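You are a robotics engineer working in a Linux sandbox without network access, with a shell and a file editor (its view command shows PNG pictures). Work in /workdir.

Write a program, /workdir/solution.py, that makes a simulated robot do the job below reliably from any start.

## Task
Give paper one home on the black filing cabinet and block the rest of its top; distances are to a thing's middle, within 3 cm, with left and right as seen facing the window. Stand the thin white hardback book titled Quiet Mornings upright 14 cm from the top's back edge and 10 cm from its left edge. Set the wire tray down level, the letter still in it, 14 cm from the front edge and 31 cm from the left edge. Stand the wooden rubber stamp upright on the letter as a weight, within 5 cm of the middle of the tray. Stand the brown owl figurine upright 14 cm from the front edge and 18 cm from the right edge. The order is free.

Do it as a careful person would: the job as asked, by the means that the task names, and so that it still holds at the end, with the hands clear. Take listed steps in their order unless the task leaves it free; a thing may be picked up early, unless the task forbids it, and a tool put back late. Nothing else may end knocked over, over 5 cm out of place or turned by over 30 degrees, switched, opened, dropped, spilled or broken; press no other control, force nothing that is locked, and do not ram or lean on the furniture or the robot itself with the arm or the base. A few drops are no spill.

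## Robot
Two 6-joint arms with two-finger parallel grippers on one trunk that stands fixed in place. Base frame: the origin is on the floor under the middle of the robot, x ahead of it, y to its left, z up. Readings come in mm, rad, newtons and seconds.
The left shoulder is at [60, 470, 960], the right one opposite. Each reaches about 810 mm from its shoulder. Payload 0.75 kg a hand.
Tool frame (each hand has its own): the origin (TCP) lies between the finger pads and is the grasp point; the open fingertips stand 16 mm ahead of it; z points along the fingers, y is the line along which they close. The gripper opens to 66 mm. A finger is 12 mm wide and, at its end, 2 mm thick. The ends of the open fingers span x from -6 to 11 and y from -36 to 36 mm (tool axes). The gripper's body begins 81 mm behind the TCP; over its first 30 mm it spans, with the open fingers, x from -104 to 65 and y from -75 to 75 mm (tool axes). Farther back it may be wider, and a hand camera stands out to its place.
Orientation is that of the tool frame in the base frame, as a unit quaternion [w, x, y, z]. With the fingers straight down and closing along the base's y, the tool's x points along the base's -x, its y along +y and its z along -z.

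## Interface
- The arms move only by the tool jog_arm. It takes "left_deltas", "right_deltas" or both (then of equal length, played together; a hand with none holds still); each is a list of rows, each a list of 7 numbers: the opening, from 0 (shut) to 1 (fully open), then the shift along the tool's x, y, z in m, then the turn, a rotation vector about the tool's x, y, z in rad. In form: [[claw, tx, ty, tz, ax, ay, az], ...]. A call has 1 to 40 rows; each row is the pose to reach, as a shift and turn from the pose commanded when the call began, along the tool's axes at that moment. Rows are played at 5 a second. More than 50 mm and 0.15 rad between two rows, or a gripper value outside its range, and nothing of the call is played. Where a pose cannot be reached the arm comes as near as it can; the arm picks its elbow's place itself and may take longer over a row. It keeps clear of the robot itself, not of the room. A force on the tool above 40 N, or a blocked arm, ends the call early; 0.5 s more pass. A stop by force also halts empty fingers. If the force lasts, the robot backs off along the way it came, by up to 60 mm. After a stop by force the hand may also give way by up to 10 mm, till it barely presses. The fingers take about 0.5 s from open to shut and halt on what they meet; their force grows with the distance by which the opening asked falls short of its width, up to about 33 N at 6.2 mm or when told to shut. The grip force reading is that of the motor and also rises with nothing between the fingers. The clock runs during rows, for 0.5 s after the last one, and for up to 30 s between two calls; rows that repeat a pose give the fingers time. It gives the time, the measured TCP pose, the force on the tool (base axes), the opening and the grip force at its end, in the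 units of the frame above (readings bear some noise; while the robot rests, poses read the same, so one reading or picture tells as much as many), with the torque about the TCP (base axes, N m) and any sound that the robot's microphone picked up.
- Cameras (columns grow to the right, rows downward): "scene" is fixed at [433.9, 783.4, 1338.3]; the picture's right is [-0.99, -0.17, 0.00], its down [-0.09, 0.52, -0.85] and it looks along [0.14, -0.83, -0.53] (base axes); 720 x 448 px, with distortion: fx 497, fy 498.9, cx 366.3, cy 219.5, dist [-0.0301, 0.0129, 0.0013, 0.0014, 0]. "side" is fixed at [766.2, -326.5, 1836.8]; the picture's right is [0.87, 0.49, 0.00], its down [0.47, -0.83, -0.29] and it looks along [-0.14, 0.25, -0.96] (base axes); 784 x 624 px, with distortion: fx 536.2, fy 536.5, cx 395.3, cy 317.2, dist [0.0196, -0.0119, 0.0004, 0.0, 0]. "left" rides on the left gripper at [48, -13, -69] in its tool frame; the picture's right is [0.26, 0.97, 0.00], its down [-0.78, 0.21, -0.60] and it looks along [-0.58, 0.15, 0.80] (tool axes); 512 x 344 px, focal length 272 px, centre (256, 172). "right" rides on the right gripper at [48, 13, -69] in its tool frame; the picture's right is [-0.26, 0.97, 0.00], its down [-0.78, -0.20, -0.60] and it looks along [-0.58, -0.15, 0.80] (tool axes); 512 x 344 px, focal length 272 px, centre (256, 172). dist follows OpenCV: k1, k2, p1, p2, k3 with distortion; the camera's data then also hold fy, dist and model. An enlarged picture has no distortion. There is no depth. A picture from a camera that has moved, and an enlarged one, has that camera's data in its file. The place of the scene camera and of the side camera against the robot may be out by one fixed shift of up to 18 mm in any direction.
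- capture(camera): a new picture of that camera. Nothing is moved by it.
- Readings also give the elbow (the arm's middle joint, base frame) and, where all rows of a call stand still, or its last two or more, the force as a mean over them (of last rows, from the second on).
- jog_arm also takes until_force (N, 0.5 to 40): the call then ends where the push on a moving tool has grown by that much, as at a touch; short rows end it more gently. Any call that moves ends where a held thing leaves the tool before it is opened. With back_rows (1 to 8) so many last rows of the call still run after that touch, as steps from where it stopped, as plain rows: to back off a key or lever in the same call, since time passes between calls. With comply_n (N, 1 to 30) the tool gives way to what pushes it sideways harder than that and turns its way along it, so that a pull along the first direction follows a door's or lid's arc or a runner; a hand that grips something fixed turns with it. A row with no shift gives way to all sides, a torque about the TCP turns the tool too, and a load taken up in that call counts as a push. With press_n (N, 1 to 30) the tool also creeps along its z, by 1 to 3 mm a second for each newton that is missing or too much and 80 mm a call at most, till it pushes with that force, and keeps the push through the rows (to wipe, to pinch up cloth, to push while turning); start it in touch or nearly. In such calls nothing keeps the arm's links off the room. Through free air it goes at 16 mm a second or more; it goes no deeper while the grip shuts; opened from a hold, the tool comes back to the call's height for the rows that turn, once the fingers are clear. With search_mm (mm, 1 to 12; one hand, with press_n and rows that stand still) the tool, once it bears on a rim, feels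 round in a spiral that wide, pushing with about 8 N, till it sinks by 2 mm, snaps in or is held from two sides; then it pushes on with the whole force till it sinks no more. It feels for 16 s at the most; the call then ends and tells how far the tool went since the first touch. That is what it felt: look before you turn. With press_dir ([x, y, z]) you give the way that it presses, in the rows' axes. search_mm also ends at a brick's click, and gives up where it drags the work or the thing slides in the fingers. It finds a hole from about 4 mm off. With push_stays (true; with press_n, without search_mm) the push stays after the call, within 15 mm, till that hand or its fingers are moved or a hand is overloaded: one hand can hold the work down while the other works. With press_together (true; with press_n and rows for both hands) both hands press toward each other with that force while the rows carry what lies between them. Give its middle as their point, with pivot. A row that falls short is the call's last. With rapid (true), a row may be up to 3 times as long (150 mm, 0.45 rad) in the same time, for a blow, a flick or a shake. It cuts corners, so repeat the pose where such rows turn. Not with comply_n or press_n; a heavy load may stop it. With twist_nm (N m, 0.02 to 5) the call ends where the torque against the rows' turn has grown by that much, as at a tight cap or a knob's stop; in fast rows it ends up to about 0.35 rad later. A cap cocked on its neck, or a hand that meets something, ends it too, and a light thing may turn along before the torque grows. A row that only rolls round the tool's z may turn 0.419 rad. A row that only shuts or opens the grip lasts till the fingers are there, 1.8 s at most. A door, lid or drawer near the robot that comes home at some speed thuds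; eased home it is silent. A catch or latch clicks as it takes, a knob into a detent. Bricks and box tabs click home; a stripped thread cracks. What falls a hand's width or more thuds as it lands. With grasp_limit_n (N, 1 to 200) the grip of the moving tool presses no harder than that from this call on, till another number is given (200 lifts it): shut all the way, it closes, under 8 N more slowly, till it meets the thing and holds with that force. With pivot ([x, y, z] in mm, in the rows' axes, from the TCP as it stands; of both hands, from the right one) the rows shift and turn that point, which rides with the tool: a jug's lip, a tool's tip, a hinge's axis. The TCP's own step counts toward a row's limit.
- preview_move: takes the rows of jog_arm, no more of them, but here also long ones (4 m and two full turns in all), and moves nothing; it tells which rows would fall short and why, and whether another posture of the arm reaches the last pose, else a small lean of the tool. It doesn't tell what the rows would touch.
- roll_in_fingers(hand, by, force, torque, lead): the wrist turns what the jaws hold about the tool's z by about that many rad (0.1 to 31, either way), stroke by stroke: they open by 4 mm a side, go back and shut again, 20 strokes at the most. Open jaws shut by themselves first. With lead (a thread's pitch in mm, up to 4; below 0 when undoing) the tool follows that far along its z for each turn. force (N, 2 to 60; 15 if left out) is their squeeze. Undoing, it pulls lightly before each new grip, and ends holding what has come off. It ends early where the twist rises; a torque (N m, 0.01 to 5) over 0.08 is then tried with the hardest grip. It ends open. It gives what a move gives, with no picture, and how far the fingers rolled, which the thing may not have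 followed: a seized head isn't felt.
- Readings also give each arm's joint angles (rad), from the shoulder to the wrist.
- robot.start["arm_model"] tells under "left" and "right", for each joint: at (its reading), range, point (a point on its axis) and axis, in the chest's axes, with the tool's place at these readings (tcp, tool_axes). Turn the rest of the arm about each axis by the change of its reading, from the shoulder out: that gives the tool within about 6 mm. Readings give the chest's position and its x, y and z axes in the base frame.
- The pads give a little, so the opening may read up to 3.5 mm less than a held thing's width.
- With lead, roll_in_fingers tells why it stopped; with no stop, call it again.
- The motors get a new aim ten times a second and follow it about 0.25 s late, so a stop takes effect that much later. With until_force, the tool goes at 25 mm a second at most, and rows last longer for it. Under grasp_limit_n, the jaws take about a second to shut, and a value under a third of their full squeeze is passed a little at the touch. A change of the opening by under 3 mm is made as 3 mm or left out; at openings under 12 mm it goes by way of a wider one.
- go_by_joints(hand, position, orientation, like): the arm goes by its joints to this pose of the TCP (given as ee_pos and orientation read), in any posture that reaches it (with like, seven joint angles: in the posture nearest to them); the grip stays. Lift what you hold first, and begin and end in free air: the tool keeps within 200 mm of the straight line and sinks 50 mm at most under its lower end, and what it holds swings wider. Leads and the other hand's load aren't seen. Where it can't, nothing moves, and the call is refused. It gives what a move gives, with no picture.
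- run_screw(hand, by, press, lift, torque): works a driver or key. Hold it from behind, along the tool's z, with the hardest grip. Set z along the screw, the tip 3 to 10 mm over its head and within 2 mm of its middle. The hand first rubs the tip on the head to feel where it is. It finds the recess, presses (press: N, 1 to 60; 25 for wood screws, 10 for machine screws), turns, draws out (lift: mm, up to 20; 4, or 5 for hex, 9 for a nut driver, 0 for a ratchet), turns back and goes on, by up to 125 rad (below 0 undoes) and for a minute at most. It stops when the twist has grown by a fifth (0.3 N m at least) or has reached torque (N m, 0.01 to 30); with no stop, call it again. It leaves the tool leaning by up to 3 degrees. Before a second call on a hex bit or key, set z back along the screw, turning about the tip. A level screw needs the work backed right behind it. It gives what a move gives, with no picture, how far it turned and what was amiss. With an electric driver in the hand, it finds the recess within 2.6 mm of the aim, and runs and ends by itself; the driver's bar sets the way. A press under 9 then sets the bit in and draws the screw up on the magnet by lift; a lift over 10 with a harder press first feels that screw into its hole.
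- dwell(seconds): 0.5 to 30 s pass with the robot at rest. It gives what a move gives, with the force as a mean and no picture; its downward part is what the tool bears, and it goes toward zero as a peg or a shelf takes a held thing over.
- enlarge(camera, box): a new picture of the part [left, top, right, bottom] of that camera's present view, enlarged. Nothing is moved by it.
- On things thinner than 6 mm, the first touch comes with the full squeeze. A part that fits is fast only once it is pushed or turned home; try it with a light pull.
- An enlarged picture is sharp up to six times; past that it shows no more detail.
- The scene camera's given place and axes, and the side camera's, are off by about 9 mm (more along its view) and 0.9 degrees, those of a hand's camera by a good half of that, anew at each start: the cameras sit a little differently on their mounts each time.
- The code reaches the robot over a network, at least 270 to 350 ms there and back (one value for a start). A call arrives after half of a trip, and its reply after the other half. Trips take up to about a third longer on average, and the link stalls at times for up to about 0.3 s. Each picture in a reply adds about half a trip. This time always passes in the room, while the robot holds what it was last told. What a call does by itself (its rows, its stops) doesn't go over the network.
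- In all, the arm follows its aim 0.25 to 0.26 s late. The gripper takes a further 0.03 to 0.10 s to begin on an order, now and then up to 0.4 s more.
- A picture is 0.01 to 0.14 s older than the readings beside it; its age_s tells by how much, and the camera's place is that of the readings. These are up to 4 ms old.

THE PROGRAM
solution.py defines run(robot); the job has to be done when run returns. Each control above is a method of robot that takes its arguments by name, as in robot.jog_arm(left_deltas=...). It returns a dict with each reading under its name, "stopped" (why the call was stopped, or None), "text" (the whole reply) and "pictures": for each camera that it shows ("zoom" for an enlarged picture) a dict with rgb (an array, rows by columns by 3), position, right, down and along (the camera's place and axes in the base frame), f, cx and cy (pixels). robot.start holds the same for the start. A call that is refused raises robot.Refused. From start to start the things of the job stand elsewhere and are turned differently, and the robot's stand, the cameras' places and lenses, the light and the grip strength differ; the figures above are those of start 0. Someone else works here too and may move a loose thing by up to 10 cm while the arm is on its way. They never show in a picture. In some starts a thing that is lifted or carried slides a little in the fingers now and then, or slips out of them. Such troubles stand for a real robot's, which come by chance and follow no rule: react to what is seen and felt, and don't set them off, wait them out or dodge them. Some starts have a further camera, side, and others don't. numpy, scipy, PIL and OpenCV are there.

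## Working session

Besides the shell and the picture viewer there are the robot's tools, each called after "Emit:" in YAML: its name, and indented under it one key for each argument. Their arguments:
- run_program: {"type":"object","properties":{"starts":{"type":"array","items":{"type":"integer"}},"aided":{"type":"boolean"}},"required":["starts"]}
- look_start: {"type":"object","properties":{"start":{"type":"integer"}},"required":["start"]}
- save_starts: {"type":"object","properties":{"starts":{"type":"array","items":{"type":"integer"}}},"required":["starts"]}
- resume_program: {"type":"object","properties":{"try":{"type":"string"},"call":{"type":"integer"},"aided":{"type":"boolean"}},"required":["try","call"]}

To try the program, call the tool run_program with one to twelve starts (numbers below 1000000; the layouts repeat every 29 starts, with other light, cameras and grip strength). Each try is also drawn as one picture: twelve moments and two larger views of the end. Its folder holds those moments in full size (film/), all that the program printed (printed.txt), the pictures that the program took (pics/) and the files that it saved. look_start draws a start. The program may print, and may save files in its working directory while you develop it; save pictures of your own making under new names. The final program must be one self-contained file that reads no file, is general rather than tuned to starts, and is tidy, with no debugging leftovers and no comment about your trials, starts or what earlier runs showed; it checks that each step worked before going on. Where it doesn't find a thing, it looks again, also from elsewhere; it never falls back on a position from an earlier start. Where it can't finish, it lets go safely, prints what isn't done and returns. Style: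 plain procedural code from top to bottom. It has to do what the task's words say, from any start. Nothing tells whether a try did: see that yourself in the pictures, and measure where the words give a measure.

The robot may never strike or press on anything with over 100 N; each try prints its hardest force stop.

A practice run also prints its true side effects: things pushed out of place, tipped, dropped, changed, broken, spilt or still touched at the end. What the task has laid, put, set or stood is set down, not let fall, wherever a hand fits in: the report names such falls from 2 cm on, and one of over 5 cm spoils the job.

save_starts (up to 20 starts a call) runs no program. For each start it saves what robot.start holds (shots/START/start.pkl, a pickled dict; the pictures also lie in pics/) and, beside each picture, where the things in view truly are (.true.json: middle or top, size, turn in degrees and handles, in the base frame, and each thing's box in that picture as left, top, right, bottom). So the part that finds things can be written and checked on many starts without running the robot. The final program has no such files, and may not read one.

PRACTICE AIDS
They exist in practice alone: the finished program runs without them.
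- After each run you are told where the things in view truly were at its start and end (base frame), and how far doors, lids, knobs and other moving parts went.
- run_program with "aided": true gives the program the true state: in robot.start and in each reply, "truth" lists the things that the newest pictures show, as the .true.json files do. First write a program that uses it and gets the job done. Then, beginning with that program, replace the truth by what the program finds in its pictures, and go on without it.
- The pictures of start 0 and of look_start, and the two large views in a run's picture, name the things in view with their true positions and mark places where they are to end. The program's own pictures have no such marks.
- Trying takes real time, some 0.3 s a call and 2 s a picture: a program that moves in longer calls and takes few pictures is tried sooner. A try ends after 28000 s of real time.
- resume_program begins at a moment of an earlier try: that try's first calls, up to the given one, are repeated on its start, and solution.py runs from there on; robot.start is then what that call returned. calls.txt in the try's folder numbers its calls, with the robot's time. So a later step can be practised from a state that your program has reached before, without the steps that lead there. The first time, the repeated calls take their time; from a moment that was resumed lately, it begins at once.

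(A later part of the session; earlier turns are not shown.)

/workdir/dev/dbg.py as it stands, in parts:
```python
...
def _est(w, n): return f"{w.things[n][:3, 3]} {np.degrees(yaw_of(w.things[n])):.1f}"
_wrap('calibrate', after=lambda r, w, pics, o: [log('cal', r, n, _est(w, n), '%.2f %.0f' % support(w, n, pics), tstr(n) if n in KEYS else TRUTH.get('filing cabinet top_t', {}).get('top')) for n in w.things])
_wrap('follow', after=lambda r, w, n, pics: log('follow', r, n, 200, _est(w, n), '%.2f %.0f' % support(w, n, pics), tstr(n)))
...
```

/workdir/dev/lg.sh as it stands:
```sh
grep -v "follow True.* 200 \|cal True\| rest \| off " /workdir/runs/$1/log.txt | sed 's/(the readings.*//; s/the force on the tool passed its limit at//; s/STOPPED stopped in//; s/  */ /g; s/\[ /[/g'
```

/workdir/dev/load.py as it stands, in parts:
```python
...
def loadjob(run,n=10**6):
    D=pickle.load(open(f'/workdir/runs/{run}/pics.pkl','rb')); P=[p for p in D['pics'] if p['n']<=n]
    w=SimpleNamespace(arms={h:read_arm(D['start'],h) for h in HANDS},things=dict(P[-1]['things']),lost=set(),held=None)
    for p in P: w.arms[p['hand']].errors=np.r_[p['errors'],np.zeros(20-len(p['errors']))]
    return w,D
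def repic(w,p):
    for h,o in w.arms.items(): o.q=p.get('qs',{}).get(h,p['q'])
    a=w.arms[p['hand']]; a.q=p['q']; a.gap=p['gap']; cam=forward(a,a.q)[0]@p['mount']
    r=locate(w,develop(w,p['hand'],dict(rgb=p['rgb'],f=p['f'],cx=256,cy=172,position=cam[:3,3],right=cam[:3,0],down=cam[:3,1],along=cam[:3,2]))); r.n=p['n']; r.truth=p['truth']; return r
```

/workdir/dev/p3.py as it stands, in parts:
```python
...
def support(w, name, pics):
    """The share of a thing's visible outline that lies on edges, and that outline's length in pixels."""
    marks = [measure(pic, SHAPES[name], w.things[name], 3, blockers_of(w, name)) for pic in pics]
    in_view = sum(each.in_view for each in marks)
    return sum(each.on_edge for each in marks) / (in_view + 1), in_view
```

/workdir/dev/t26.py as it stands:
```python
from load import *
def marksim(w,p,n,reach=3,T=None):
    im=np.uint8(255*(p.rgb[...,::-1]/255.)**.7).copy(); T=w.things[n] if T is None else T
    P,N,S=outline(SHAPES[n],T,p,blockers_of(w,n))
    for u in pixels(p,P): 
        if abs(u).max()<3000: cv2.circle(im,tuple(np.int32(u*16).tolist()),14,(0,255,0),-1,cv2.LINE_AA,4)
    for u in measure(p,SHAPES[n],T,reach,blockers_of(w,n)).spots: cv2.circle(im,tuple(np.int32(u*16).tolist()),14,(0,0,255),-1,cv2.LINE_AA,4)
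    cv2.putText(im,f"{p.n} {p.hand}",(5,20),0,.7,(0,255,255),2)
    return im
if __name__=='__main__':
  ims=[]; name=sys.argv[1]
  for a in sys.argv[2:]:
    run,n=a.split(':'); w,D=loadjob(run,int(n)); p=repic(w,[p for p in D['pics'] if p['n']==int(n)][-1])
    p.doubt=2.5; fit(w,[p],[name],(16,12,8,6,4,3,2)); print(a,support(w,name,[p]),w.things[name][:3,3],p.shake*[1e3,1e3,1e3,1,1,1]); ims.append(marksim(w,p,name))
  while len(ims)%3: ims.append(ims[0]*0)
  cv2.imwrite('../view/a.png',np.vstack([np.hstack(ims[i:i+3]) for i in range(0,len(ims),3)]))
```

Emit:
run_program:
  starts: [1,4,7,9,18,24,26,3]
  aided: true

```text
start 1: the program ran to its end; ended at 493 s after 212 calls; force stops 0; side effects: none; picture: runs/018_start1/film.png
truly, at the start (base frame, mm): hardback book middle [683.0, 179.0, 903.0], turned -90.0 degrees; filing cabinet top top [590.0, 5.0, 780.0], turned -90.0 degrees; wire letter tray middle [462.0, -238.0, 818.0], turned -89.0 degrees; rubber stamp middle [535.0, 300.0, 819.0], turned 37.0 degrees; wire letter tray top [462.0, -237.0, 784.0], turned -89.0 degrees; owl figurine middle [737.0, -193.0, 831.0], turned 87.0 degrees; mouse wheel middle [400.0, 712.0, 803.0], turned to 0.0 degrees (shut 0.0, open 360.0); computer mouse middle [377.0, 719.0, 796.0], turned -106.0 degrees; letter middle [459.0, -237.0, 784.0], its own corners [[353.0, -378.0, 784.0], [569.0, -375.0, 784.0], [565.0, -96.0, 785.0], [349.0, -99.0, 784.0]], 100% lying open; mouse mat middle [343.0, 742.0, 784.0], turned -90.0 degrees; stylus middle [238.0, 749.0, 781.0], turned -90.0 degrees; small eraser middle [224.0, 740.0, 780.0], turned -88.0 degrees; memory stick middle [251.0, 827.0, 782.0], turned -86.0 degrees; drinking glass middle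 [546.0, 796.0, 840.0], turned -90.0 degrees; pad plus key middle [362.0, 930.0, 795.0], slid to -0.0 (shut 0.0, open 1.0); pad minus key middle [384.0, 931.0, 795.0], slid to -0.0 (shut 0.0, open 1.0)
truly, at the end (base frame, mm): hardback book middle [704.0, 301.0, 903.0], turned -70.0 degrees; filing cabinet top top [590.0, 5.0, 780.0], turned -90.0 degrees; wire letter tray middle [477.0, 89.0, 818.0], turned -90.0 degrees; rubber stamp middle [473.0, 88.0, 823.0], turned 39.0 degrees; wire letter tray top [477.0, 90.0, 784.0], turned -90.0 degrees; owl figurine middle [475.0, -207.0, 831.0], turned 97.0 degrees
truly, parts that move: mouse wheel turns from 0 (shut) to 360 (open) degrees: 0 at the start, 0 to 0 on the way, 0 at the end; pad plus key slides from 0 (shut) to 1 (open) mm: -0 at the start, -0 to -0 on the way, -0 at the end; pad minus key slides from 0 (shut) to 1 (open) mm: -0 at the start, -0 to -0 on the way, -0 at the end; seventh blind slat turns from 0 (shut) to 85 (open) degrees: 0 at the start, 0 to 0 on the way, 0 at the end; eighth blind slat turns from 0 (shut) to 85 (open) degrees: 0 at the start, 0 to 0 on the way, 0 at the end; sixth blind slat turns from 0 (shut) to 85 (open) degrees: 0 at the start, 0 to 0 on the way, 0 at the end; ninth blind slat turns from 0 (shut) to 85 (open) degrees: 0 at the start, 0 to 0 on the way, 0 at the end; fifth blind slat turns from 0 (shut) to 85 (open) degrees: 0 at the start, 0 to 0 on the way, 0 at the end
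All is in place.

start 4: the program ran to its end; ended at 573 s after 243 calls; force stops 0; side effects: none; picture: runs/018_start4/film.png
truly, at the start (base frame, mm): hardback book middle [683.0, 179.0, 903.0], turned -90.0 degrees; filing cabinet top top [590.0, 5.0, 780.0], turned -90.0 degrees; wire letter tray middle [451.0, -260.0, 818.0], turned -89.0 degrees; rubber stamp middle [575.0, 292.0, 819.0], turned -143.0 degrees; wire letter tray top [451.0, -259.0, 784.0], turned -89.0 degrees; owl figurine middle [769.0, -286.0, 831.0], turned -43.0 degrees; mouse wheel middle [400.0, 712.0, 803.0], turned to 0.0 degrees (shut 0.0, open 360.0); computer mouse middle [377.0, 719.0, 796.0], turned -106.0 degrees; mouse mat middle [343.0, 742.0, 784.0], turned -90.0 degrees; memory stick middle [251.0, 827.0, 782.0], turned -86.0 degrees; drinking glass middle [546.0, 796.0, 840.0], turned -90.0 degrees; pad plus key middle [362.0, 930.0, 795.0], slid to -0.0 (shut 0.0, open 1.0); pad minus key middle [384.0, 931.0, 795.0], slid to -0.0 (shut 0.0, open 1.0); pad star key middle [405.0, 932.0, 795.0], slid to -0.0 (shut 0.0, open 1.0); coaster middle [546.0, 795.0, 777.0], turned -58.0 degrees; pad equals key middle [362.0, 949.0, 795.0], slid to -0.0 (shut 0.0, open 1.0)
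truly, at the end (base frame, mm): hardback book middle [711.0, 296.0, 903.0], turned -70.0 degrees; filing cabinet top top [590.0, 5.0, 780.0], turned -90.0 degrees; wire letter tray middle [482.0, 91.0, 818.0], turned -90.0 degrees; rubber stamp middle [478.0, 91.0, 823.0], turned -165.0 degrees; wire letter tray top [482.0, 92.0, 784.0], turned -90.0 degrees; owl figurine middle [474.0, -206.0, 831.0], turned -50.0 degrees
truly, parts that move: mouse wheel turns from 0 (shut) to 360 (open) degrees: 0 at the start, 0 to 0 on the way, 0 at the end; pad plus key slides from 0 (shut) to 1 (open) mm: -0 at the start, -0 to -0 on the way, -0 at the end; pad minus key slides from 0 (shut) to 1 (open) mm: -0 at the start, -0 to -0 on the way, -0 at the end; pad star key slides from 0 (shut) to 1 (open) mm: -0 at the start, -0 to -0 on the way, -0 at the end; pad equals key slides from 0 (shut) to 1 (open) mm: -0 at the start, -0 to -0 on the way, -0 at the end; seventh blind slat turns from 0 (shut) to 85 (open) degrees: 0 at the start, 0 to 0 on the way, 0 at the end; eighth blind slat turns from 0 (shut) to 85 (open) degrees: 0 at the start, 0 to 0 on the way, 0 at the end; sixth blind slat turns from 0 (shut) to 85 (open) degrees: 0 at the start, 0 to 0 on the way, 0 at the end
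The stamp: it was not where it had been seen.
All is in place.

start 7: the program ran to its end; ended at 420 s after 175 calls; force stops 0; side effects: none; picture: runs/018_start7/film.png
truly, at the start (base frame, mm): hardback book middle [683.0, 129.0, 903.0], turned -90.0 degrees; filing cabinet top top [590.0, -45.0, 780.0], turned -90.0 degrees; wire letter tray middle [448.0, -124.0, 818.0], turned -89.0 degrees; rubber stamp middle [493.0, 284.0, 819.0], turned 152.0 degrees; wire letter tray top [448.0, -123.0, 784.0], turned -89.0 degrees; owl figurine middle [649.0, -275.0, 831.0], turned -136.0 degrees; mouse wheel middle [400.0, 662.0, 803.0], turned to 0.0 degrees (shut 0.0, open 360.0); computer mouse middle [377.0, 669.0, 796.0], turned -106.0 degrees; mouse mat middle [343.0, 692.0, 784.0], turned -90.0 degrees; stylus middle [238.0, 699.0, 781.0], turned -90.0 degrees; memory stick middle [251.0, 777.0, 782.0], turned -86.0 degrees; small eraser middle [225.0, 690.0, 780.0], turned -88.0 degrees; letter middle [445.0, -123.0, 784.0], its own corners [[339.0, -264.0, 784.0], [555.0, -261.0, 784.0], [551.0, 18.0, 785.0], [335.0, 14.0, 784.0]], 100% lying open; pad plus key middle [363.0, 880.0, 795.0], slid to -0.0 (shut 0.0, open 1.0); pad minus key middle [384.0, 880.0, 795.0], slid to -0.0 (shut 0.0, open 1.0); drinking glass middle [546.0, 746.0, 840.0], turned -90.0 degrees
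truly, at the end (base frame, mm): hardback book middle [705.0, 248.0, 903.0], turned -68.0 degrees; filing cabinet top top [590.0, -45.0, 780.0], turned -90.0 degrees; wire letter tray middle [477.0, 41.0, 818.0], turned -90.0 degrees; rubber stamp middle [474.0, 41.0, 823.0], turned 152.0 degrees; wire letter tray top [477.0, 41.0, 784.0], turned -90.0 degrees; owl figurine middle [477.0, -260.0, 831.0], turned -127.0 degrees
truly, parts that move: mouse wheel turns from 0 (shut) to 360 (open) degrees: 0 at the start, 0 to 0 on the way, 0 at the end; pad plus key slides from 0 (shut) to 1 (open) mm: -0 at the start, -0 to -0 on the way, -0 at the end; pad minus key slides from 0 (shut) to 1 (open) mm: -0 at the start, -0 to -0 on the way, -0 at the end; seventh blind slat turns from 0 (shut) to 85 (open) degrees: 0 at the start, 0 to 0 on the way, 0 at the end; eighth blind slat turns from 0 (shut) to 85 (open) degrees: 0 at the start, 0 to 0 on the way, 0 at the end; sixth blind slat turns from 0 (shut) to 85 (open) degrees: 0 at the start, 0 to 0 on the way, 0 at the end; ninth blind slat turns from 0 (shut) to 85 (open) degrees: 0 at the start, 0 to 0 on the way, 0 at the end; fifth blind slat turns from 0 (shut) to 85 (open) degrees: 0 at the start, 0 to 0 on the way, 0 at the end
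All is in place.

start 9: the program ran to its end; ended at 563 s after 237 calls; force stops 0; side effects: none; picture: runs/018_start9/film.png
truly, at the start (base frame, mm): hardback book middle [683.0, 129.0, 903.0], turned -90.0 degrees; filing cabinet top top [590.0, -45.0, 780.0], turned -90.0 degrees; wire letter tray middle [438.0, -303.0, 818.0], turned -89.0 degrees; rubber stamp middle [427.0, 329.0, 819.0], turned 9.0 degrees; wire letter tray top [438.0, -302.0, 784.0], turned -89.0 degrees; owl figurine middle [776.0, -290.0, 831.0], turned 136.0 degrees; mouse wheel middle [400.0, 662.0, 803.0], turned to 0.0 degrees (shut 0.0, open 360.0); computer mouse middle [377.0, 669.0, 796.0], turned -106.0 degrees; mouse mat middle [343.0, 692.0, 784.0], turned -90.0 degrees; stylus middle [238.0, 699.0, 781.0], turned -90.0 degrees; small eraser middle [225.0, 690.0, 780.0], turned -88.0 degrees; memory stick middle [251.0, 777.0, 782.0], turned -86.0 degrees; drinking glass middle [546.0, 746.0, 840.0], turned -90.0 degrees; pad plus key middle [363.0, 880.0, 795.0], slid to -0.0 (shut 0.0, open 1.0); pad minus key middle [384.0, 880.0, 795.0], slid to -0.0 (shut 0.0, open 1.0); pad star key middle [405.0, 881.0, 795.0], slid to -0.0 (shut 0.0, open 1.0)
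truly, at the end (base frame, mm): hardback book middle [703.0, 250.0, 903.0], turned -67.0 degrees; filing cabinet top top [590.0, -45.0, 780.0], turned -90.0 degrees; wire letter tray middle [480.0, 40.0, 818.0], turned -90.0 degrees; rubber stamp middle [481.0, 37.0, 823.0], turned 13.0 degrees; wire letter tray top [480.0, 41.0, 784.0], turned -90.0 degrees; owl figurine middle [476.0, -253.0, 831.0], turned 142.0 degrees
truly, parts that move: mouse wheel turns from 0 (shut) to 360 (open) degrees: 0 at the start, 0 to 0 on the way, 0 at the end; pad plus key slides from 0 (shut) to 1 (open) mm: -0 at the start, -0 to -0 on the way, -0 at the end; pad minus key slides from 0 (shut) to 1 (open) mm: -0 at the start, -0 to -0 on the way, -0 at the end; pad star key slides from 0 (shut) to 1 (open) mm: -0 at the start, -0 to -0 on the way, -0 at the end; seventh blind slat turns from 0 (shut) to 85 (open) degrees: 0 at the start, 0 to 0 on the way, 0 at the end; sixth blind slat turns from 0 (shut) to 85 (open) degrees: 0 at the start, 0 to 0 on the way, 0 at the end; eighth blind slat turns from 0 (shut) to 85 (open) degrees: 0 at the start, 0 to 0 on the way, 0 at the end; ninth blind slat turns from 0 (shut) to 85 (open) degrees: 0 at the start, 0 to 0 on the way, 0 at the end
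The owl: it was not where it had been seen.
The owl: an arm was stopped in row 17 (right hand): the held
The owl: it was not where it had been seen.
All is in place.

start 18: the program ran to its end; ended at 513 s after 215 calls; force stops 0; side effects: none; picture: runs/018_start18/film.png
truly, at the start (base frame, mm): hardback book middle [683.0, 179.0, 903.0], turned -90.0 degrees; filing cabinet top top [590.0, 5.0, 780.0], turned -90.0 degrees; wire letter tray middle [425.0, -235.0, 818.0], turned -89.0 degrees; rubber stamp middle [595.0, 360.0, 819.0], turned -100.0 degrees; wire letter tray top [425.0, -234.0, 784.0], turned -89.0 degrees; owl figurine middle [692.0, -330.0, 831.0], turned -166.0 degrees; mouse wheel middle [400.0, 712.0, 803.0], turned to 0.0 degrees (shut 0.0, open 360.0); computer mouse middle [377.0, 719.0, 796.0], turned -106.0 degrees; mouse mat middle [343.0, 742.0, 784.0], turned -90.0 degrees; stylus middle [238.0, 749.0, 781.0], turned -90.0 degrees; small eraser middle [225.0, 740.0, 780.0], turned -88.0 degrees; memory stick middle [251.0, 827.0, 782.0], turned -86.0 degrees; drinking glass middle [546.0, 796.0, 840.0], turned -90.0 degrees; pad plus key middle [363.0, 930.0, 795.0], slid to -0.0 (shut 0.0, open 1.0); pad minus key middle [384.0, 930.0, 795.0], slid to -0.0 (shut 0.0, open 1.0); pad star key middle [405.0, 931.0, 795.0], slid to -0.0 (shut 0.0, open 1.0)
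truly, at the end (base frame, mm): hardback book middle [705.0, 299.0, 903.0], turned -71.0 degrees; filing cabinet top top [590.0, 5.0, 780.0], turned -90.0 degrees; wire letter tray middle [479.0, 91.0, 818.0], turned -90.0 degrees; rubber stamp middle [477.0, 90.0, 823.0], turned -105.0 degrees; wire letter tray top [479.0, 92.0, 784.0], turned -90.0 degrees; owl figurine middle [474.0, -207.0, 831.0], turned -168.0 degrees
truly, parts that move: mouse wheel turns from 0 (shut) to 360 (open) degrees: 0 at the start, 0 to 0 on the way, 0 at the end; pad plus key slides from 0 (shut) to 1 (open) mm: -0 at the start, -0 to -0 on the way, -0 at the end; pad minus key slides from 0 (shut) to 1 (open) mm: -0 at the start, -0 to -0 on the way, -0 at the end; pad star key slides from 0 (shut) to 1 (open) mm: -0 at the start, -0 to -0 on the way, -0 at the end; eighth blind slat turns from 0 (shut) to 85 (open) degrees: 0 at the start, 0 to 0 on the way, 0 at the end; seventh blind slat turns from 0 (shut) to 85 (open) degrees: 0 at the start, 0 to 0 on the way, 0 at the end; ninth blind slat turns from 0 (shut) to 85 (open) degrees: 0 at the start, 0 to 0 on the way, 0 at the end; sixth blind slat turns from 0 (shut) to 85 (open) degrees: 0 at the start, 0 to 0 on the way, 0 at the end
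All is in place.

start 24: the program ran to its end; ended at 518 s after 218 calls; force stops 0; side effects: none; picture: runs/018_start24/film.png
truly, at the start (base frame, mm): hardback book middle [683.0, 129.0, 903.0], turned -90.0 degrees; filing cabinet top top [590.0, -45.0, 780.0], turned -90.0 degrees; wire letter tray middle [441.0, -314.0, 818.0], turned -89.0 degrees; rubber stamp middle [547.0, 265.0, 819.0], turned -133.0 degrees; wire letter tray top [441.0, -313.0, 784.0], turned -89.0 degrees; owl figurine middle [741.0, -280.0, 831.0], turned 97.0 degrees; mouse wheel middle [400.0, 662.0, 803.0], turned to 0.0 degrees (shut 0.0, open 360.0); computer mouse middle [377.0, 669.0, 796.0], turned -106.0 degrees; mouse mat middle [343.0, 692.0, 784.0], turned -90.0 degrees; stylus middle [238.0, 699.0, 781.0], turned -90.0 degrees; small eraser middle [224.0, 690.0, 780.0], turned -88.0 degrees; memory stick middle [251.0, 777.0, 782.0], turned -86.0 degrees; drinking glass middle [546.0, 746.0, 840.0], turned -90.0 degrees; pad plus key middle [362.0, 880.0, 795.0], slid to -0.0 (shut 0.0, open 1.0); pad minus key middle [384.0, 881.0, 795.0], slid to -0.0 (shut 0.0, open 1.0); letter middle [438.0, -313.0, 784.0], its own corners [[332.0, -454.0, 784.0], [548.0, -451.0, 784.0], [544.0, -172.0, 785.0], [328.0, -175.0, 784.0]], 100% lying open
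truly, at the end (base frame, mm): hardback book middle [703.0, 250.0, 903.0], turned -67.0 degrees; filing cabinet top top [590.0, -45.0, 780.0], turned -90.0 degrees; wire letter tray middle [481.0, 44.0, 818.0], turned -90.0 degrees; rubber stamp middle [477.0, 43.0, 823.0], turned -128.0 degrees; wire letter tray top [480.0, 45.0, 784.0], turned -90.0 degrees; owl figurine middle [474.0, -258.0, 831.0], turned 109.0 degrees
truly, parts that move: mouse wheel turns from 0 (shut) to 360 (open) degrees: 0 at the start, 0 to 0 on the way, 0 at the end; pad plus key slides from 0 (shut) to 1 (open) mm: -0 at the start, -0 to -0 on the way, -0 at the end; pad minus key slides from 0 (shut) to 1 (open) mm: -0 at the start, -0 to -0 on the way, -0 at the end; pad star key slides from 0 (shut) to 1 (open) mm: -0 at the start, -0 to -0 on the way, -0 at the end; seventh blind slat turns from 0 (shut) to 85 (open) degrees: 0 at the start, 0 to 0 on the way, 0 at the end; eighth blind slat turns from 0 (shut) to 85 (open) degrees: 0 at the start, 0 to 0 on the way, 0 at the end; sixth blind slat turns from 0 (shut) to 85 (open) degrees: 0 at the start, 0 to 0 on the way, 0 at the end; ninth blind slat turns from 0 (shut) to 85 (open) degrees: 0 at the start, 0 to 0 on the way, 0 at the end
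All is in place.

start 26: the program ran to its end; ended at 673 s after 264 calls; force stops 0; side effects: none; picture: runs/018_start26/film.png
truly, at the start (base frame, mm): hardback book middle [683.0, 79.0, 903.0], turned -90.0 degrees; filing cabinet top top [590.0, -95.0, 780.0], turned -90.0 degrees; wire letter tray middle [485.0, -265.0, 818.0], turned -89.0 degrees; rubber stamp middle [371.0, 237.0, 819.0], turned 35.0 degrees; wire letter tray top [485.0, -264.0, 784.0], turned -89.0 degrees; owl figurine middle [807.0, -362.0, 831.0], turned -164.0 degrees; letter middle [482.0, -264.0, 784.0], its own corners [[376.0, -405.0, 784.0], [592.0, -402.0, 784.0], [588.0, -123.0, 785.0], [372.0, -126.0, 784.0]], 100% lying open
truly, at the end (base frame, mm): hardback book middle [706.0, 197.0, 903.0], turned -68.0 degrees; filing cabinet top top [590.0, -95.0, 780.0], turned -90.0 degrees; wire letter tray middle [480.0, -10.0, 818.0], turned -90.0 degrees; rubber stamp middle [483.0, -14.0, 823.0], turned 26.0 degrees; wire letter tray top [480.0, -10.0, 784.0], turned -90.0 degrees; owl figurine middle [807.0, -362.0, 831.0], turned -164.0 degrees
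truly, parts that move: seventh blind slat turns from 0 (shut) to 85 (open) degrees: 0 at the start, 0 to 0 on the way, 0 at the end; eighth blind slat turns from 0 (shut) to 85 (open) degrees: 0 at the start, 0 to 0 on the way, 0 at the end; sixth blind slat turns from 0 (shut) to 85 (open) degrees: 0 at the start, 0 to 0 on the way, 0 at the end; ninth blind slat turns from 0 (shut) to 85 (open) degrees: 0 at the start, 0 to 0 on the way, 0 at the end; fifth blind slat turns from 0 (shut) to 85 (open) degrees: 0 at the start, 0 to 0 on the way, 0 at the end; fourth blind slat turns from 0 (shut) to 85 (open) degrees: 0 at the start, 0 to 0 on the way, 0 at the end; third blind slat turns from 0 (shut) to 85 (open) degrees: 0 at the start, 0 to 0 on the way, 0 at the end; tenth blind slat turns from 0 (shut) to 85 (open) degrees: 0 at the start, 0 to 0 on the way, 0 at the end
The owl: it was not where it had been seen.
The owl: it was not where it had been seen.
The owl: it was not where it had been seen.
The owl: it was not where it had been seen.
The owl: it was not where it had been seen.
Not done, or not seen in place: owl

start 3: the program ran to its end; ended at 753 s after 299 calls; force stops 0; side effects: none; picture: runs/018_start3/film.png
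truly, at the start (base frame, mm): hardback book middle [683.0, 179.0, 903.0], turned -90.0 degrees; filing cabinet top top [590.0, 5.0, 780.0], turned -90.0 degrees; wire letter tray middle [429.0, -252.0, 818.0], turned -89.0 degrees; rubber stamp middle [569.0, 338.0, 819.0], turned 130.0 degrees; wire letter tray top [429.0, -251.0, 784.0], turned -89.0 degrees; owl figurine middle [783.0, -222.0, 831.0], turned 69.0 degrees; letter middle [426.0, -251.0, 784.0], its own corners [[320.0, -392.0, 784.0], [536.0, -389.0, 784.0], [532.0, -110.0, 785.0], [316.0, -113.0, 784.0]], 100% lying open
truly, at the end (base frame, mm): hardback book middle [707.0, 299.0, 903.0], turned -70.0 degrees; filing cabinet top top [590.0, 5.0, 780.0], turned -90.0 degrees; wire letter tray middle [483.0, 88.0, 818.0], turned -90.0 degrees; rubber stamp middle [479.0, 90.0, 823.0], turned 144.0 degrees; wire letter tray top [482.0, 89.0, 784.0], turned -90.0 degrees; owl figurine middle [783.0, -222.0, 831.0], turned 69.0 degrees
truly, parts that move: seventh blind slat turns from 0 (shut) to 85 (open) degrees: 0 at the start, 0 to 0 on the way, 0 at the end; eighth blind slat turns from 0 (shut) to 85 (open) degrees: 0 at the start, 0 to 0 on the way, 0 at the end; sixth blind slat turns from 0 (shut) to 85 (open) degrees: 0 at the start, 0 to 0 on the way, 0 at the end; ninth blind slat turns from 0 (shut) to 85 (open) degrees: 0 at the start, 0 to 0 on the way, 0 at the end; fifth blind slat turns from 0 (shut) to 85 (open) degrees: 0 at the start, 0 to 0 on the way, 0 at the end; fourth blind slat turns from 0 (shut) to 85 (open) degrees: 0 at the start, 0 to 0 on the way, 0 at the end; third blind slat turns from 0 (shut) to 85 (open) degrees: 0 at the start, 0 to 0 on the way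, 0 at the end; second blind slat turns from 0 (shut) to 85 (open) degrees: 0 at the start, 0 to 0 on the way, 0 at the end
The owl: it was not where it had been seen.
The owl: it was not where it had been seen.
The owl: it was not where it had been seen.
The owl: it was not where it had been seen.
The owl: it was not where it had been seen.
Not done, or not seen in place: owl
```

```bash
cd /workdir/dev; for r in 018_start26 018_start3; do sh lg.sh $r | grep -i "owl" | cut -c1-170 | head -7; done; echo; sh lg.sh 018_start9 | sed -n '/plan owl/,$p' | cut -c1-200; grep STOPPED ../runs/018_start9/log.txt; sh lg.sh 018_start4 | grep -i "stamp" | grep -v way | cut -c1-170 | head -24
```

```text
[145 339s] plan owl [477.4 -312.9 780. ] {'right': [0.98, -0.01, -0.2]}
[149 360s] close True owl [814.2 -367.2 780. ] 0.4 tilt 0.0 0.64 415 [-2.5 -2. 0.3] [0.3 0.2 -1.4] @149 [807 -362 831] yaw -164.0 z [780 882] tilt 0
[153 368s] close False owl [809.1 -367.4 780. ] 0.4 tilt 0.0 0.35 417 [-2.3 -1.9 0.5] [-1.3 -0.7 0.1] @153 [807 -362 831] yaw -164.0 z [780 882] tilt 0
[154 368s] down owl r [813.2 -366.6 861.2] gap 66.0 F [-21 0 8] @154 [807 -362 831] yaw -164.0 z [780 882] tilt 0
[157 378s] PRINT The owl: it was not where it had been seen.
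[167 401s] plan owl [477.4 -312.9 780. ] {'right': [0.98, -0.01, -0.2]}
[171 423s] close True owl [815. -367.4 780. ] 0.4 tilt 0.0 0.69 412 [-2.1 -2.1 0.4] [0.9 0.1 -0.8] @171 [807 -362 831] yaw -164.0 z [780 882] tilt 0
[181 425s] plan owl [479. -204.9 780. ] {'right': [0.96, 0.19, -0.2]}
[185 446s] close True owl [788.7 -215.8 780. ] 0.5 tilt 0.0 0.59 423 [-1.1 -0.9 -0.5] [2.1 -1.4 -3.9] @185 [783 -222 831] yaw 69.0 z [780 882] tilt 0
[189 453s] close False owl [788.6 -214.1 780. ] 0.5 tilt 0.0 0.41 422 [-1.1 -0.7 -0.3] [1.4 -0.5 -0.2] @189 [783 -222 831] yaw 69.0 z [780 882] tilt 0
[190 453s] down owl r [790.2 -212.4 861.3] gap 65.9 F [-21 -3 10] @190 [783 -222 831] yaw 69.0 z [780 882] tilt 0
[193 463s] PRINT The owl: it was not where it had been seen.
[203 487s] plan owl [479. -204.9 780. ] {'right': [0.96, 0.18, -0.2]}
[207 508s] close True owl [789.6 -215.9 780. ] 0.5 tilt 0.0 0.59 412 [-0.9 -0.8 -0.2] [1.7 -1.5 -4. ] @207 [783 -222 831] yaw 69.0 z [780 882] tilt 0

[144 356s] plan owl [469.7 -261.1 780. ] {'right': [0.88, -0.05, -0.48]}
[147 366s] close False owl [724.6 -287.9 780. ] 0.1 tilt 0.0 0.14 505 [-0.6 -0.6 -0.6] [0.4 0.3 0.1] @147 [718 -253 831] yaw 134.0 z [780 882] tilt 0
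[147 366s] PRINT The owl: it was not where it had been seen.
[156 383s] plan owl [469.7 -261.1 780. ] {'right': [0.8, 0.02, -0.61]}
[159 392s] close True owl [715.1 -256.1 780. ] 0.0 tilt 0.0 0.89 507 [-0.5 -0.6 -0.2] [-0.5 1.8 2.4] @159 [718 -253 831] yaw 134.0 z [780 882] tilt 0
[160 396s] glide [-0.1 0.9 -4.1]
[161 398s] glide [0.1 -2.2 0.6]
[162 402s] glide [1.4 1. -0.2]
[164 402s] close True owl [714.5 -256.2 780. ] 0.0 tilt 0.0 0.89 527 [-0.5 -0.8 -0.5] [-1. 1.8 3.3] @164 [718 -253 831] yaw 134.0 z [780 882] tilt 0
[167 409s] shut owl r [710.4 -252.9 863. ] gap 43.7 F [-6 -3 0] @167 [717 -252 831] yaw 135.0 z [780 882] tilt 0
[168 412s] glide [5.7 2.8 -1.1]
[169 412s] way owl r [716.4 -251. 876.6] gap 43.7 F [-19 -9 2] @169 [724 -250 846] yaw 135.0 z [795 897] tilt 0
[170 417s] row 17 (right hand): the held thing left the tool; the commanded pose is now the measured one
[170 417s] PRINT The owl: an arm was stopped in row 17 (right hand): the held thing left the tool; the commanded pose is now the measured one.
[179 432s] plan owl [469.7 -261.1 780. ] {'right': [0.83, -0.09, -0.55]}
[182 443s] close True owl [654.8 -254.6 781.3] 3.5 tilt 1.7 0.88 362 [-0.3 -0.9 -0.3] [0.2 1.1 0.1] @182 [658 -252 831] yaw 137.0 z [780 882] tilt 0
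[183 447s] glide [-0.7 -1.4 -2.6]
[184 451s] glide [1. 4.4 11.1]
[185 453s] glide [-1.3 -3.2 -11.5]
[186 456s] glide [-2.4 -2.5 -4.3]
[187 458s] glide [2.3 3.5 4.6]
[188 460s] glide [0.8 1.5 2.4]
[190 460s] close False owl [705. -250.7 770.2] -0.7 tilt 17.0 0.39 366 [-0.2 -0.9 -0.3] [-0.6 0.2 -0.8] @190 [699 -250 831] yaw 134.0 z [780 882] tilt 0
[191 460s] down owl r [648.4 -251.5 861.3] gap 0.0 F [11 6 -5] @191 [699 -250 831] yaw 134.0 z [780 882] tilt 0
[194 471s] glide [0.5 -1.2 -0.8]
[194 471s] PRINT The owl: it was not where it had been seen.
[203 486s] plan owl [469.7 -261.1 780. ] {'right': [0.82, -0.1, -0.56]}
[206 496s] close True owl [696. -252.6 780. ] 0.0 tilt 0.0 0.91 506 [-0.4 -0.6 0.2] [-0.1 0.9 3. ] @206 [699 -250 831] yaw 134.0 z [780 882] tilt 0
[207 499s] glide [0.4 0.6 -2.9]
[208 503s] glide [-0.5 0.6 1. ]
[210 503s] close True owl [695.4 -253.8 780. ] 0.0 tilt 0.0 0.84 532 [-0.3 -1.1 0.2] [-0.9 2. 3.5] @210 [699 -250 831] yaw 134.0 z [780 882] tilt 0
[213 510s] shut owl r [690.2 -249.9 862.3] gap 43.7 F [6 3 -1] @213 [698 -249 832] yaw 133.0 z [781 883] tilt 1
[214 513s] glide [5.7 1.2 -3.1]
[215 513s] way owl r [695.7 -249.2 874.7] gap 43.7 F [-8 -4 -5] @215 [704 -248 844] yaw 133.0 z [793 895] tilt 0
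[216 519s] glide [1.2 -0.5 1.9]
[217 519s] way owl r [578.1 -254.9 879.6] gap 43.7 F [15 10 -12] @217 [587 -254 849] yaw 137.0 z [798 900] tilt 1
[218 525s] glide [0.5 -0.5 1.1]
[219 525s] way owl r [464.3 -259. 878.8] gap 43.7 F [12 9 -12] @219 [474 -257 850] yaw 141.0 z [799 902] tilt 1
[220 528s] glide [-0.7 1.3 2.7]
[221 530s] glide [0.1 -0.5 -1.5]
[222 532s] glide [0.2 1.3 1.9]
[223 534s] glide [0.5 -0. 1.1]
[224 536s] glide [1.2 0.8 5.5]
[225 536s] down owl r [465.6 -256.1 858.6] gap 43.7 F [-5 -4 13] @225 [475 -254 831] yaw 142.0 z [780 882] tilt 0
[228 546s] glide [-1.3 -0.8 -5.9]
[237 562s] PRINT All is in place.
[170 417s] STOPPED stopped in row 17 (right hand): the held thing left the tool; the commanded pose is now the measured one
[25 44s] plan stamp [426.3 347.7 780. ] {'left': [0.39, -0.13, -0.91]}
[28 76s] close True stamp [575.3 294.8 780. ] 35.7 tilt 0.0 0.98 374 [-0.2 -0.4 0. ] [1.5 0.3 -0.8] @28 [575 292 819] yaw -143.0 z [780 858] tilt 0
[33 85s] close True stamp [575.1 294.8 780. ] 35.4 tilt 0.0 0.94 556 [-1.2 -0.7 -0. ] [1.4 0.3 -0.7] @33 [575 292 819] yaw -143.0 z [780 858] tilt 0
[36 92s] shut stamp l [575.9 294.4 850.2] gap 28.1 F [0 0 0] @36 [574 293 819] yaw -143.0 z [780 859] tilt 0
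[48 117s] down stamp l [431.4 345.4 847.1] gap 26.2 F [-1 0 15] @48 [430 347 819] yaw -164.0 z [780 858] tilt 0
[60 142s] plan stamp [426.3 347.7 780. ] {'left': [0.41, -0.03, -0.91]}
[63 154s] close False stamp [595.2 424. 780. ] -94.2 tilt 0.0 0.11 470 [-0.7 -0. -1.5] [1.2 0.4 -0.6] @63 [429 347 819] yaw -165.0 z [780 858] tilt 0
[63 154s] PRINT The stamp: it was not where it had been seen.
[72 172s] follow False stamp 200 [578.4 430.1 780. ] -100.5 0.69 90 @72 [429 347 819] yaw -165.0 z [780 858] tilt 0
[166 400s] plan stamp [481.9 91.8 784.5] {'left': [0.3, -0.1, -0.95]}
[169 411s] close True stamp [426.9 348. 780. ] 14.5 tilt 0.0 0.97 352 [4.3 -2.5 -3.8] [0.1 -0.2 -1. ] @169 [429 347 819] yaw -165.0 z [780 858] tilt 0
[174 421s] close True stamp [430.5 345.3 780. ] 14.9 tilt 0.0 0.87 509 [-3.4 -3. 3.3] [0. 0. -1.1] @174 [429 347 819] yaw -165.0 z [780 858] tilt 0
[179 432s] shut stamp l [429. 349.7 850. ] gap 27.7 F [0 0 1] @179 [430 348 820] yaw -165.0 z [780 859] tilt 1
[190 455s] close True stamp [481. 91.7 818.2] 16.5 tilt 2.4 0.75 452 [-0.9 -1.8 -1.3] [-0. 0. -1.2] @190 [480 93 855] yaw -163.0 z [815 894] tilt 2
[194 463s] down stamp l [482.1 91.3 856.5] gap 27.7 F [1 -1 5] @194 [481 90 828] yaw -162.0 z [788 868] tilt 1
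```

```bash
cd /workdir/dev; grep -n "stamp" ../runs/018_start4/log.txt | grep "follow\|cal" | cut -c1-170 | head -6; python3 t26.py owl 018_start26:149 018_start26:153 018_start26:152 018_start3:185 018_start3:189 018_start3:188
```

```text
6:[25 44s] cal True stamp [577.1 294.3 780. ] 36.9 0.99 779 @25 [575 292 819] yaw -143.0 z [780 858] tilt 0
30:[60 142s] follow True stamp 200 [578.4 430.1 780. ] -100.5 0.72 90 @60 [429 347 819] yaw -165.0 z [780 858] tilt 0
38:[72 172s] follow False stamp 200 [578.4 430.1 780. ] -100.5 0.69 90 @72 [429 347 819] yaw -165.0 z [780 858] tilt 0
43:[81 190s] follow True stamp 200 [429.3 347.8 780. ] 15.2 0.97 251 @81 [429 347 819] yaw -165.0 z [780 858] tilt 0
84:[120 298s] follow True stamp 200 [429.5 348.1 780. ] 16.0 0.88 82 @120 [429 347 819] yaw -165.0 z [780 858] tilt 0
118:[166 400s] follow True stamp 200 [426.6 347.  780. ] 17.1 0.87 80 @166 [429 347 819] yaw -165.0 z [780 858] tilt 0
018_start26:149 (np.float64(0.6526430813116595), np.float64(320.724308157944)) [ 821.98 -368.98  780.  ] [ 0.63 -0.64 -3.59  0.72 -0.6   1.09]
018_start26:153 (np.float64(0.25580513728571697), np.float64(357.6598224345667)) [ 808.78 -366.68  780.  ] [-0.09 -0.32  0.59 -1.17  0.   -0.21]Traceback (most recent call last):
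  File "/workdir/dev/t26.py", line 13, in <module>
    run,n=a.split(':'); w,D=loadjob(run,int(n)); p=repic(w,[p for p in D['pics'] if p['n']==int(n)][-1])
                                                           ~~~~~~~~~~~~~~~~~~~~~~~~~~~~~~~~~~~~~~~~^^^^
IndexError: list index out of range
```

View /workdir/view/a.png

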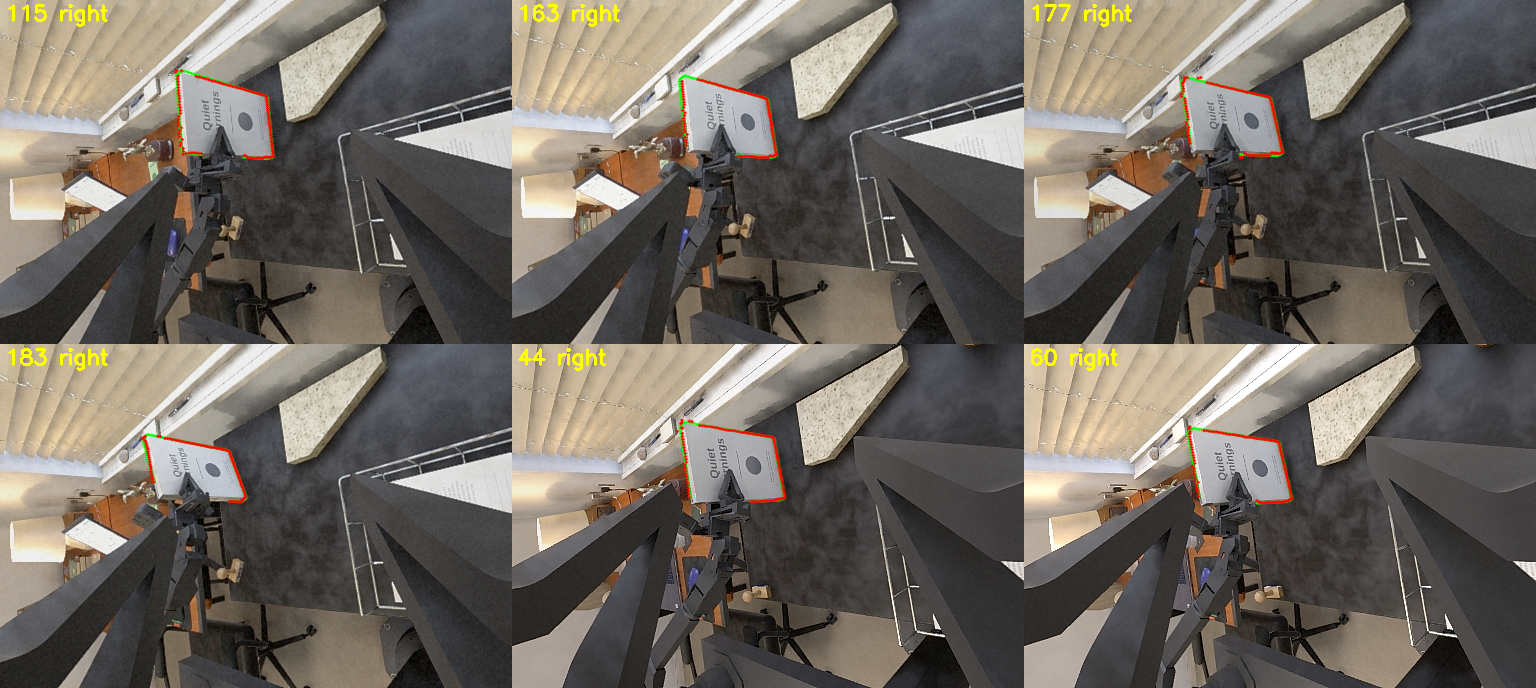

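```bash
cd /workdir/dev; python3 t26.py owl 018_start26:148 018_start26:149 018_start26:153 018_start3:184 018_start3:185 018_start3:189 2>&1 | cut -c1-150
```

```text
Traceback (most recent call last):
  File "/workdir/dev/t26.py", line 13, in <module>
    run,n=a.split(':'); w,D=loadjob(run,int(n)); p=repic(w,[p for p in D['pics'] if p['n']==int(n)][-1])
                                                           ~~~~~~~~~~~~~~~~~~~~~~~~~~~~~~~~~~~~~~~~^^^^
IndexError: list index out of range
```

View /workdir/view/a.png

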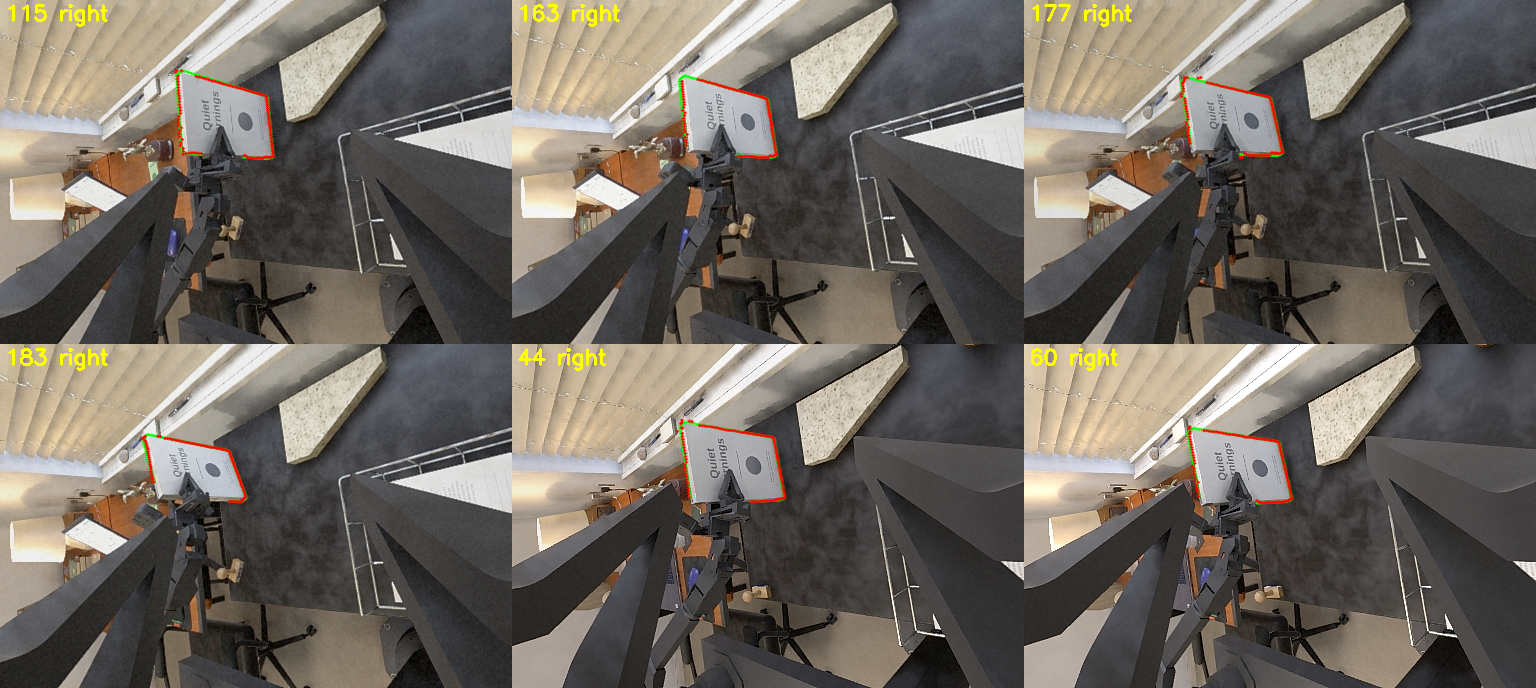

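```bash
cd /workdir/dev; cat > t42.py <<'E'
# overlay (no fit) of logged pictures: name RUN:n:hand ...   -> view/a.png (things as they were AFTER that look)
from t26 import *
ims=[]; name=sys.argv[1]
for a in sys.argv[2:]:
    run,n,h=a.split(':'); w,D=loadjob(run,int(n)+1)
    p=repic(w,[p for p in D['pics'] if p['n']==int(n) and p['hand'][0]==h][-1]); ims.append(marksim(w,p,name)); print(a,'%.2f %.0f'%support(w,name,[p]))
while len(ims)%3: ims.append(ims[0]*0)
im=np.vstack([np.hstack(ims[i:i+3]) for i in range(0,len(ims),3)]); cv2.imwrite('../view/a.png',cv2.resize(im,None,fx=.85,fy=.85,interpolation=cv2.INTER_AREA))
E
python3 t42.py owl 018_start26:149:l 018_start26:149:r 018_start26:153:r 018_start3:185:l 018_start3:185:r 018_start3:189:r && echo ok
```

```text
018_start26:149:l 0.99 93
018_start26:149:r 0.30 326
018_start26:153:r 0.04 363
018_start3:185:l 0.97 105
018_start3:185:r 0.32 318
018_start3:189:r 0.17 326
ok
```

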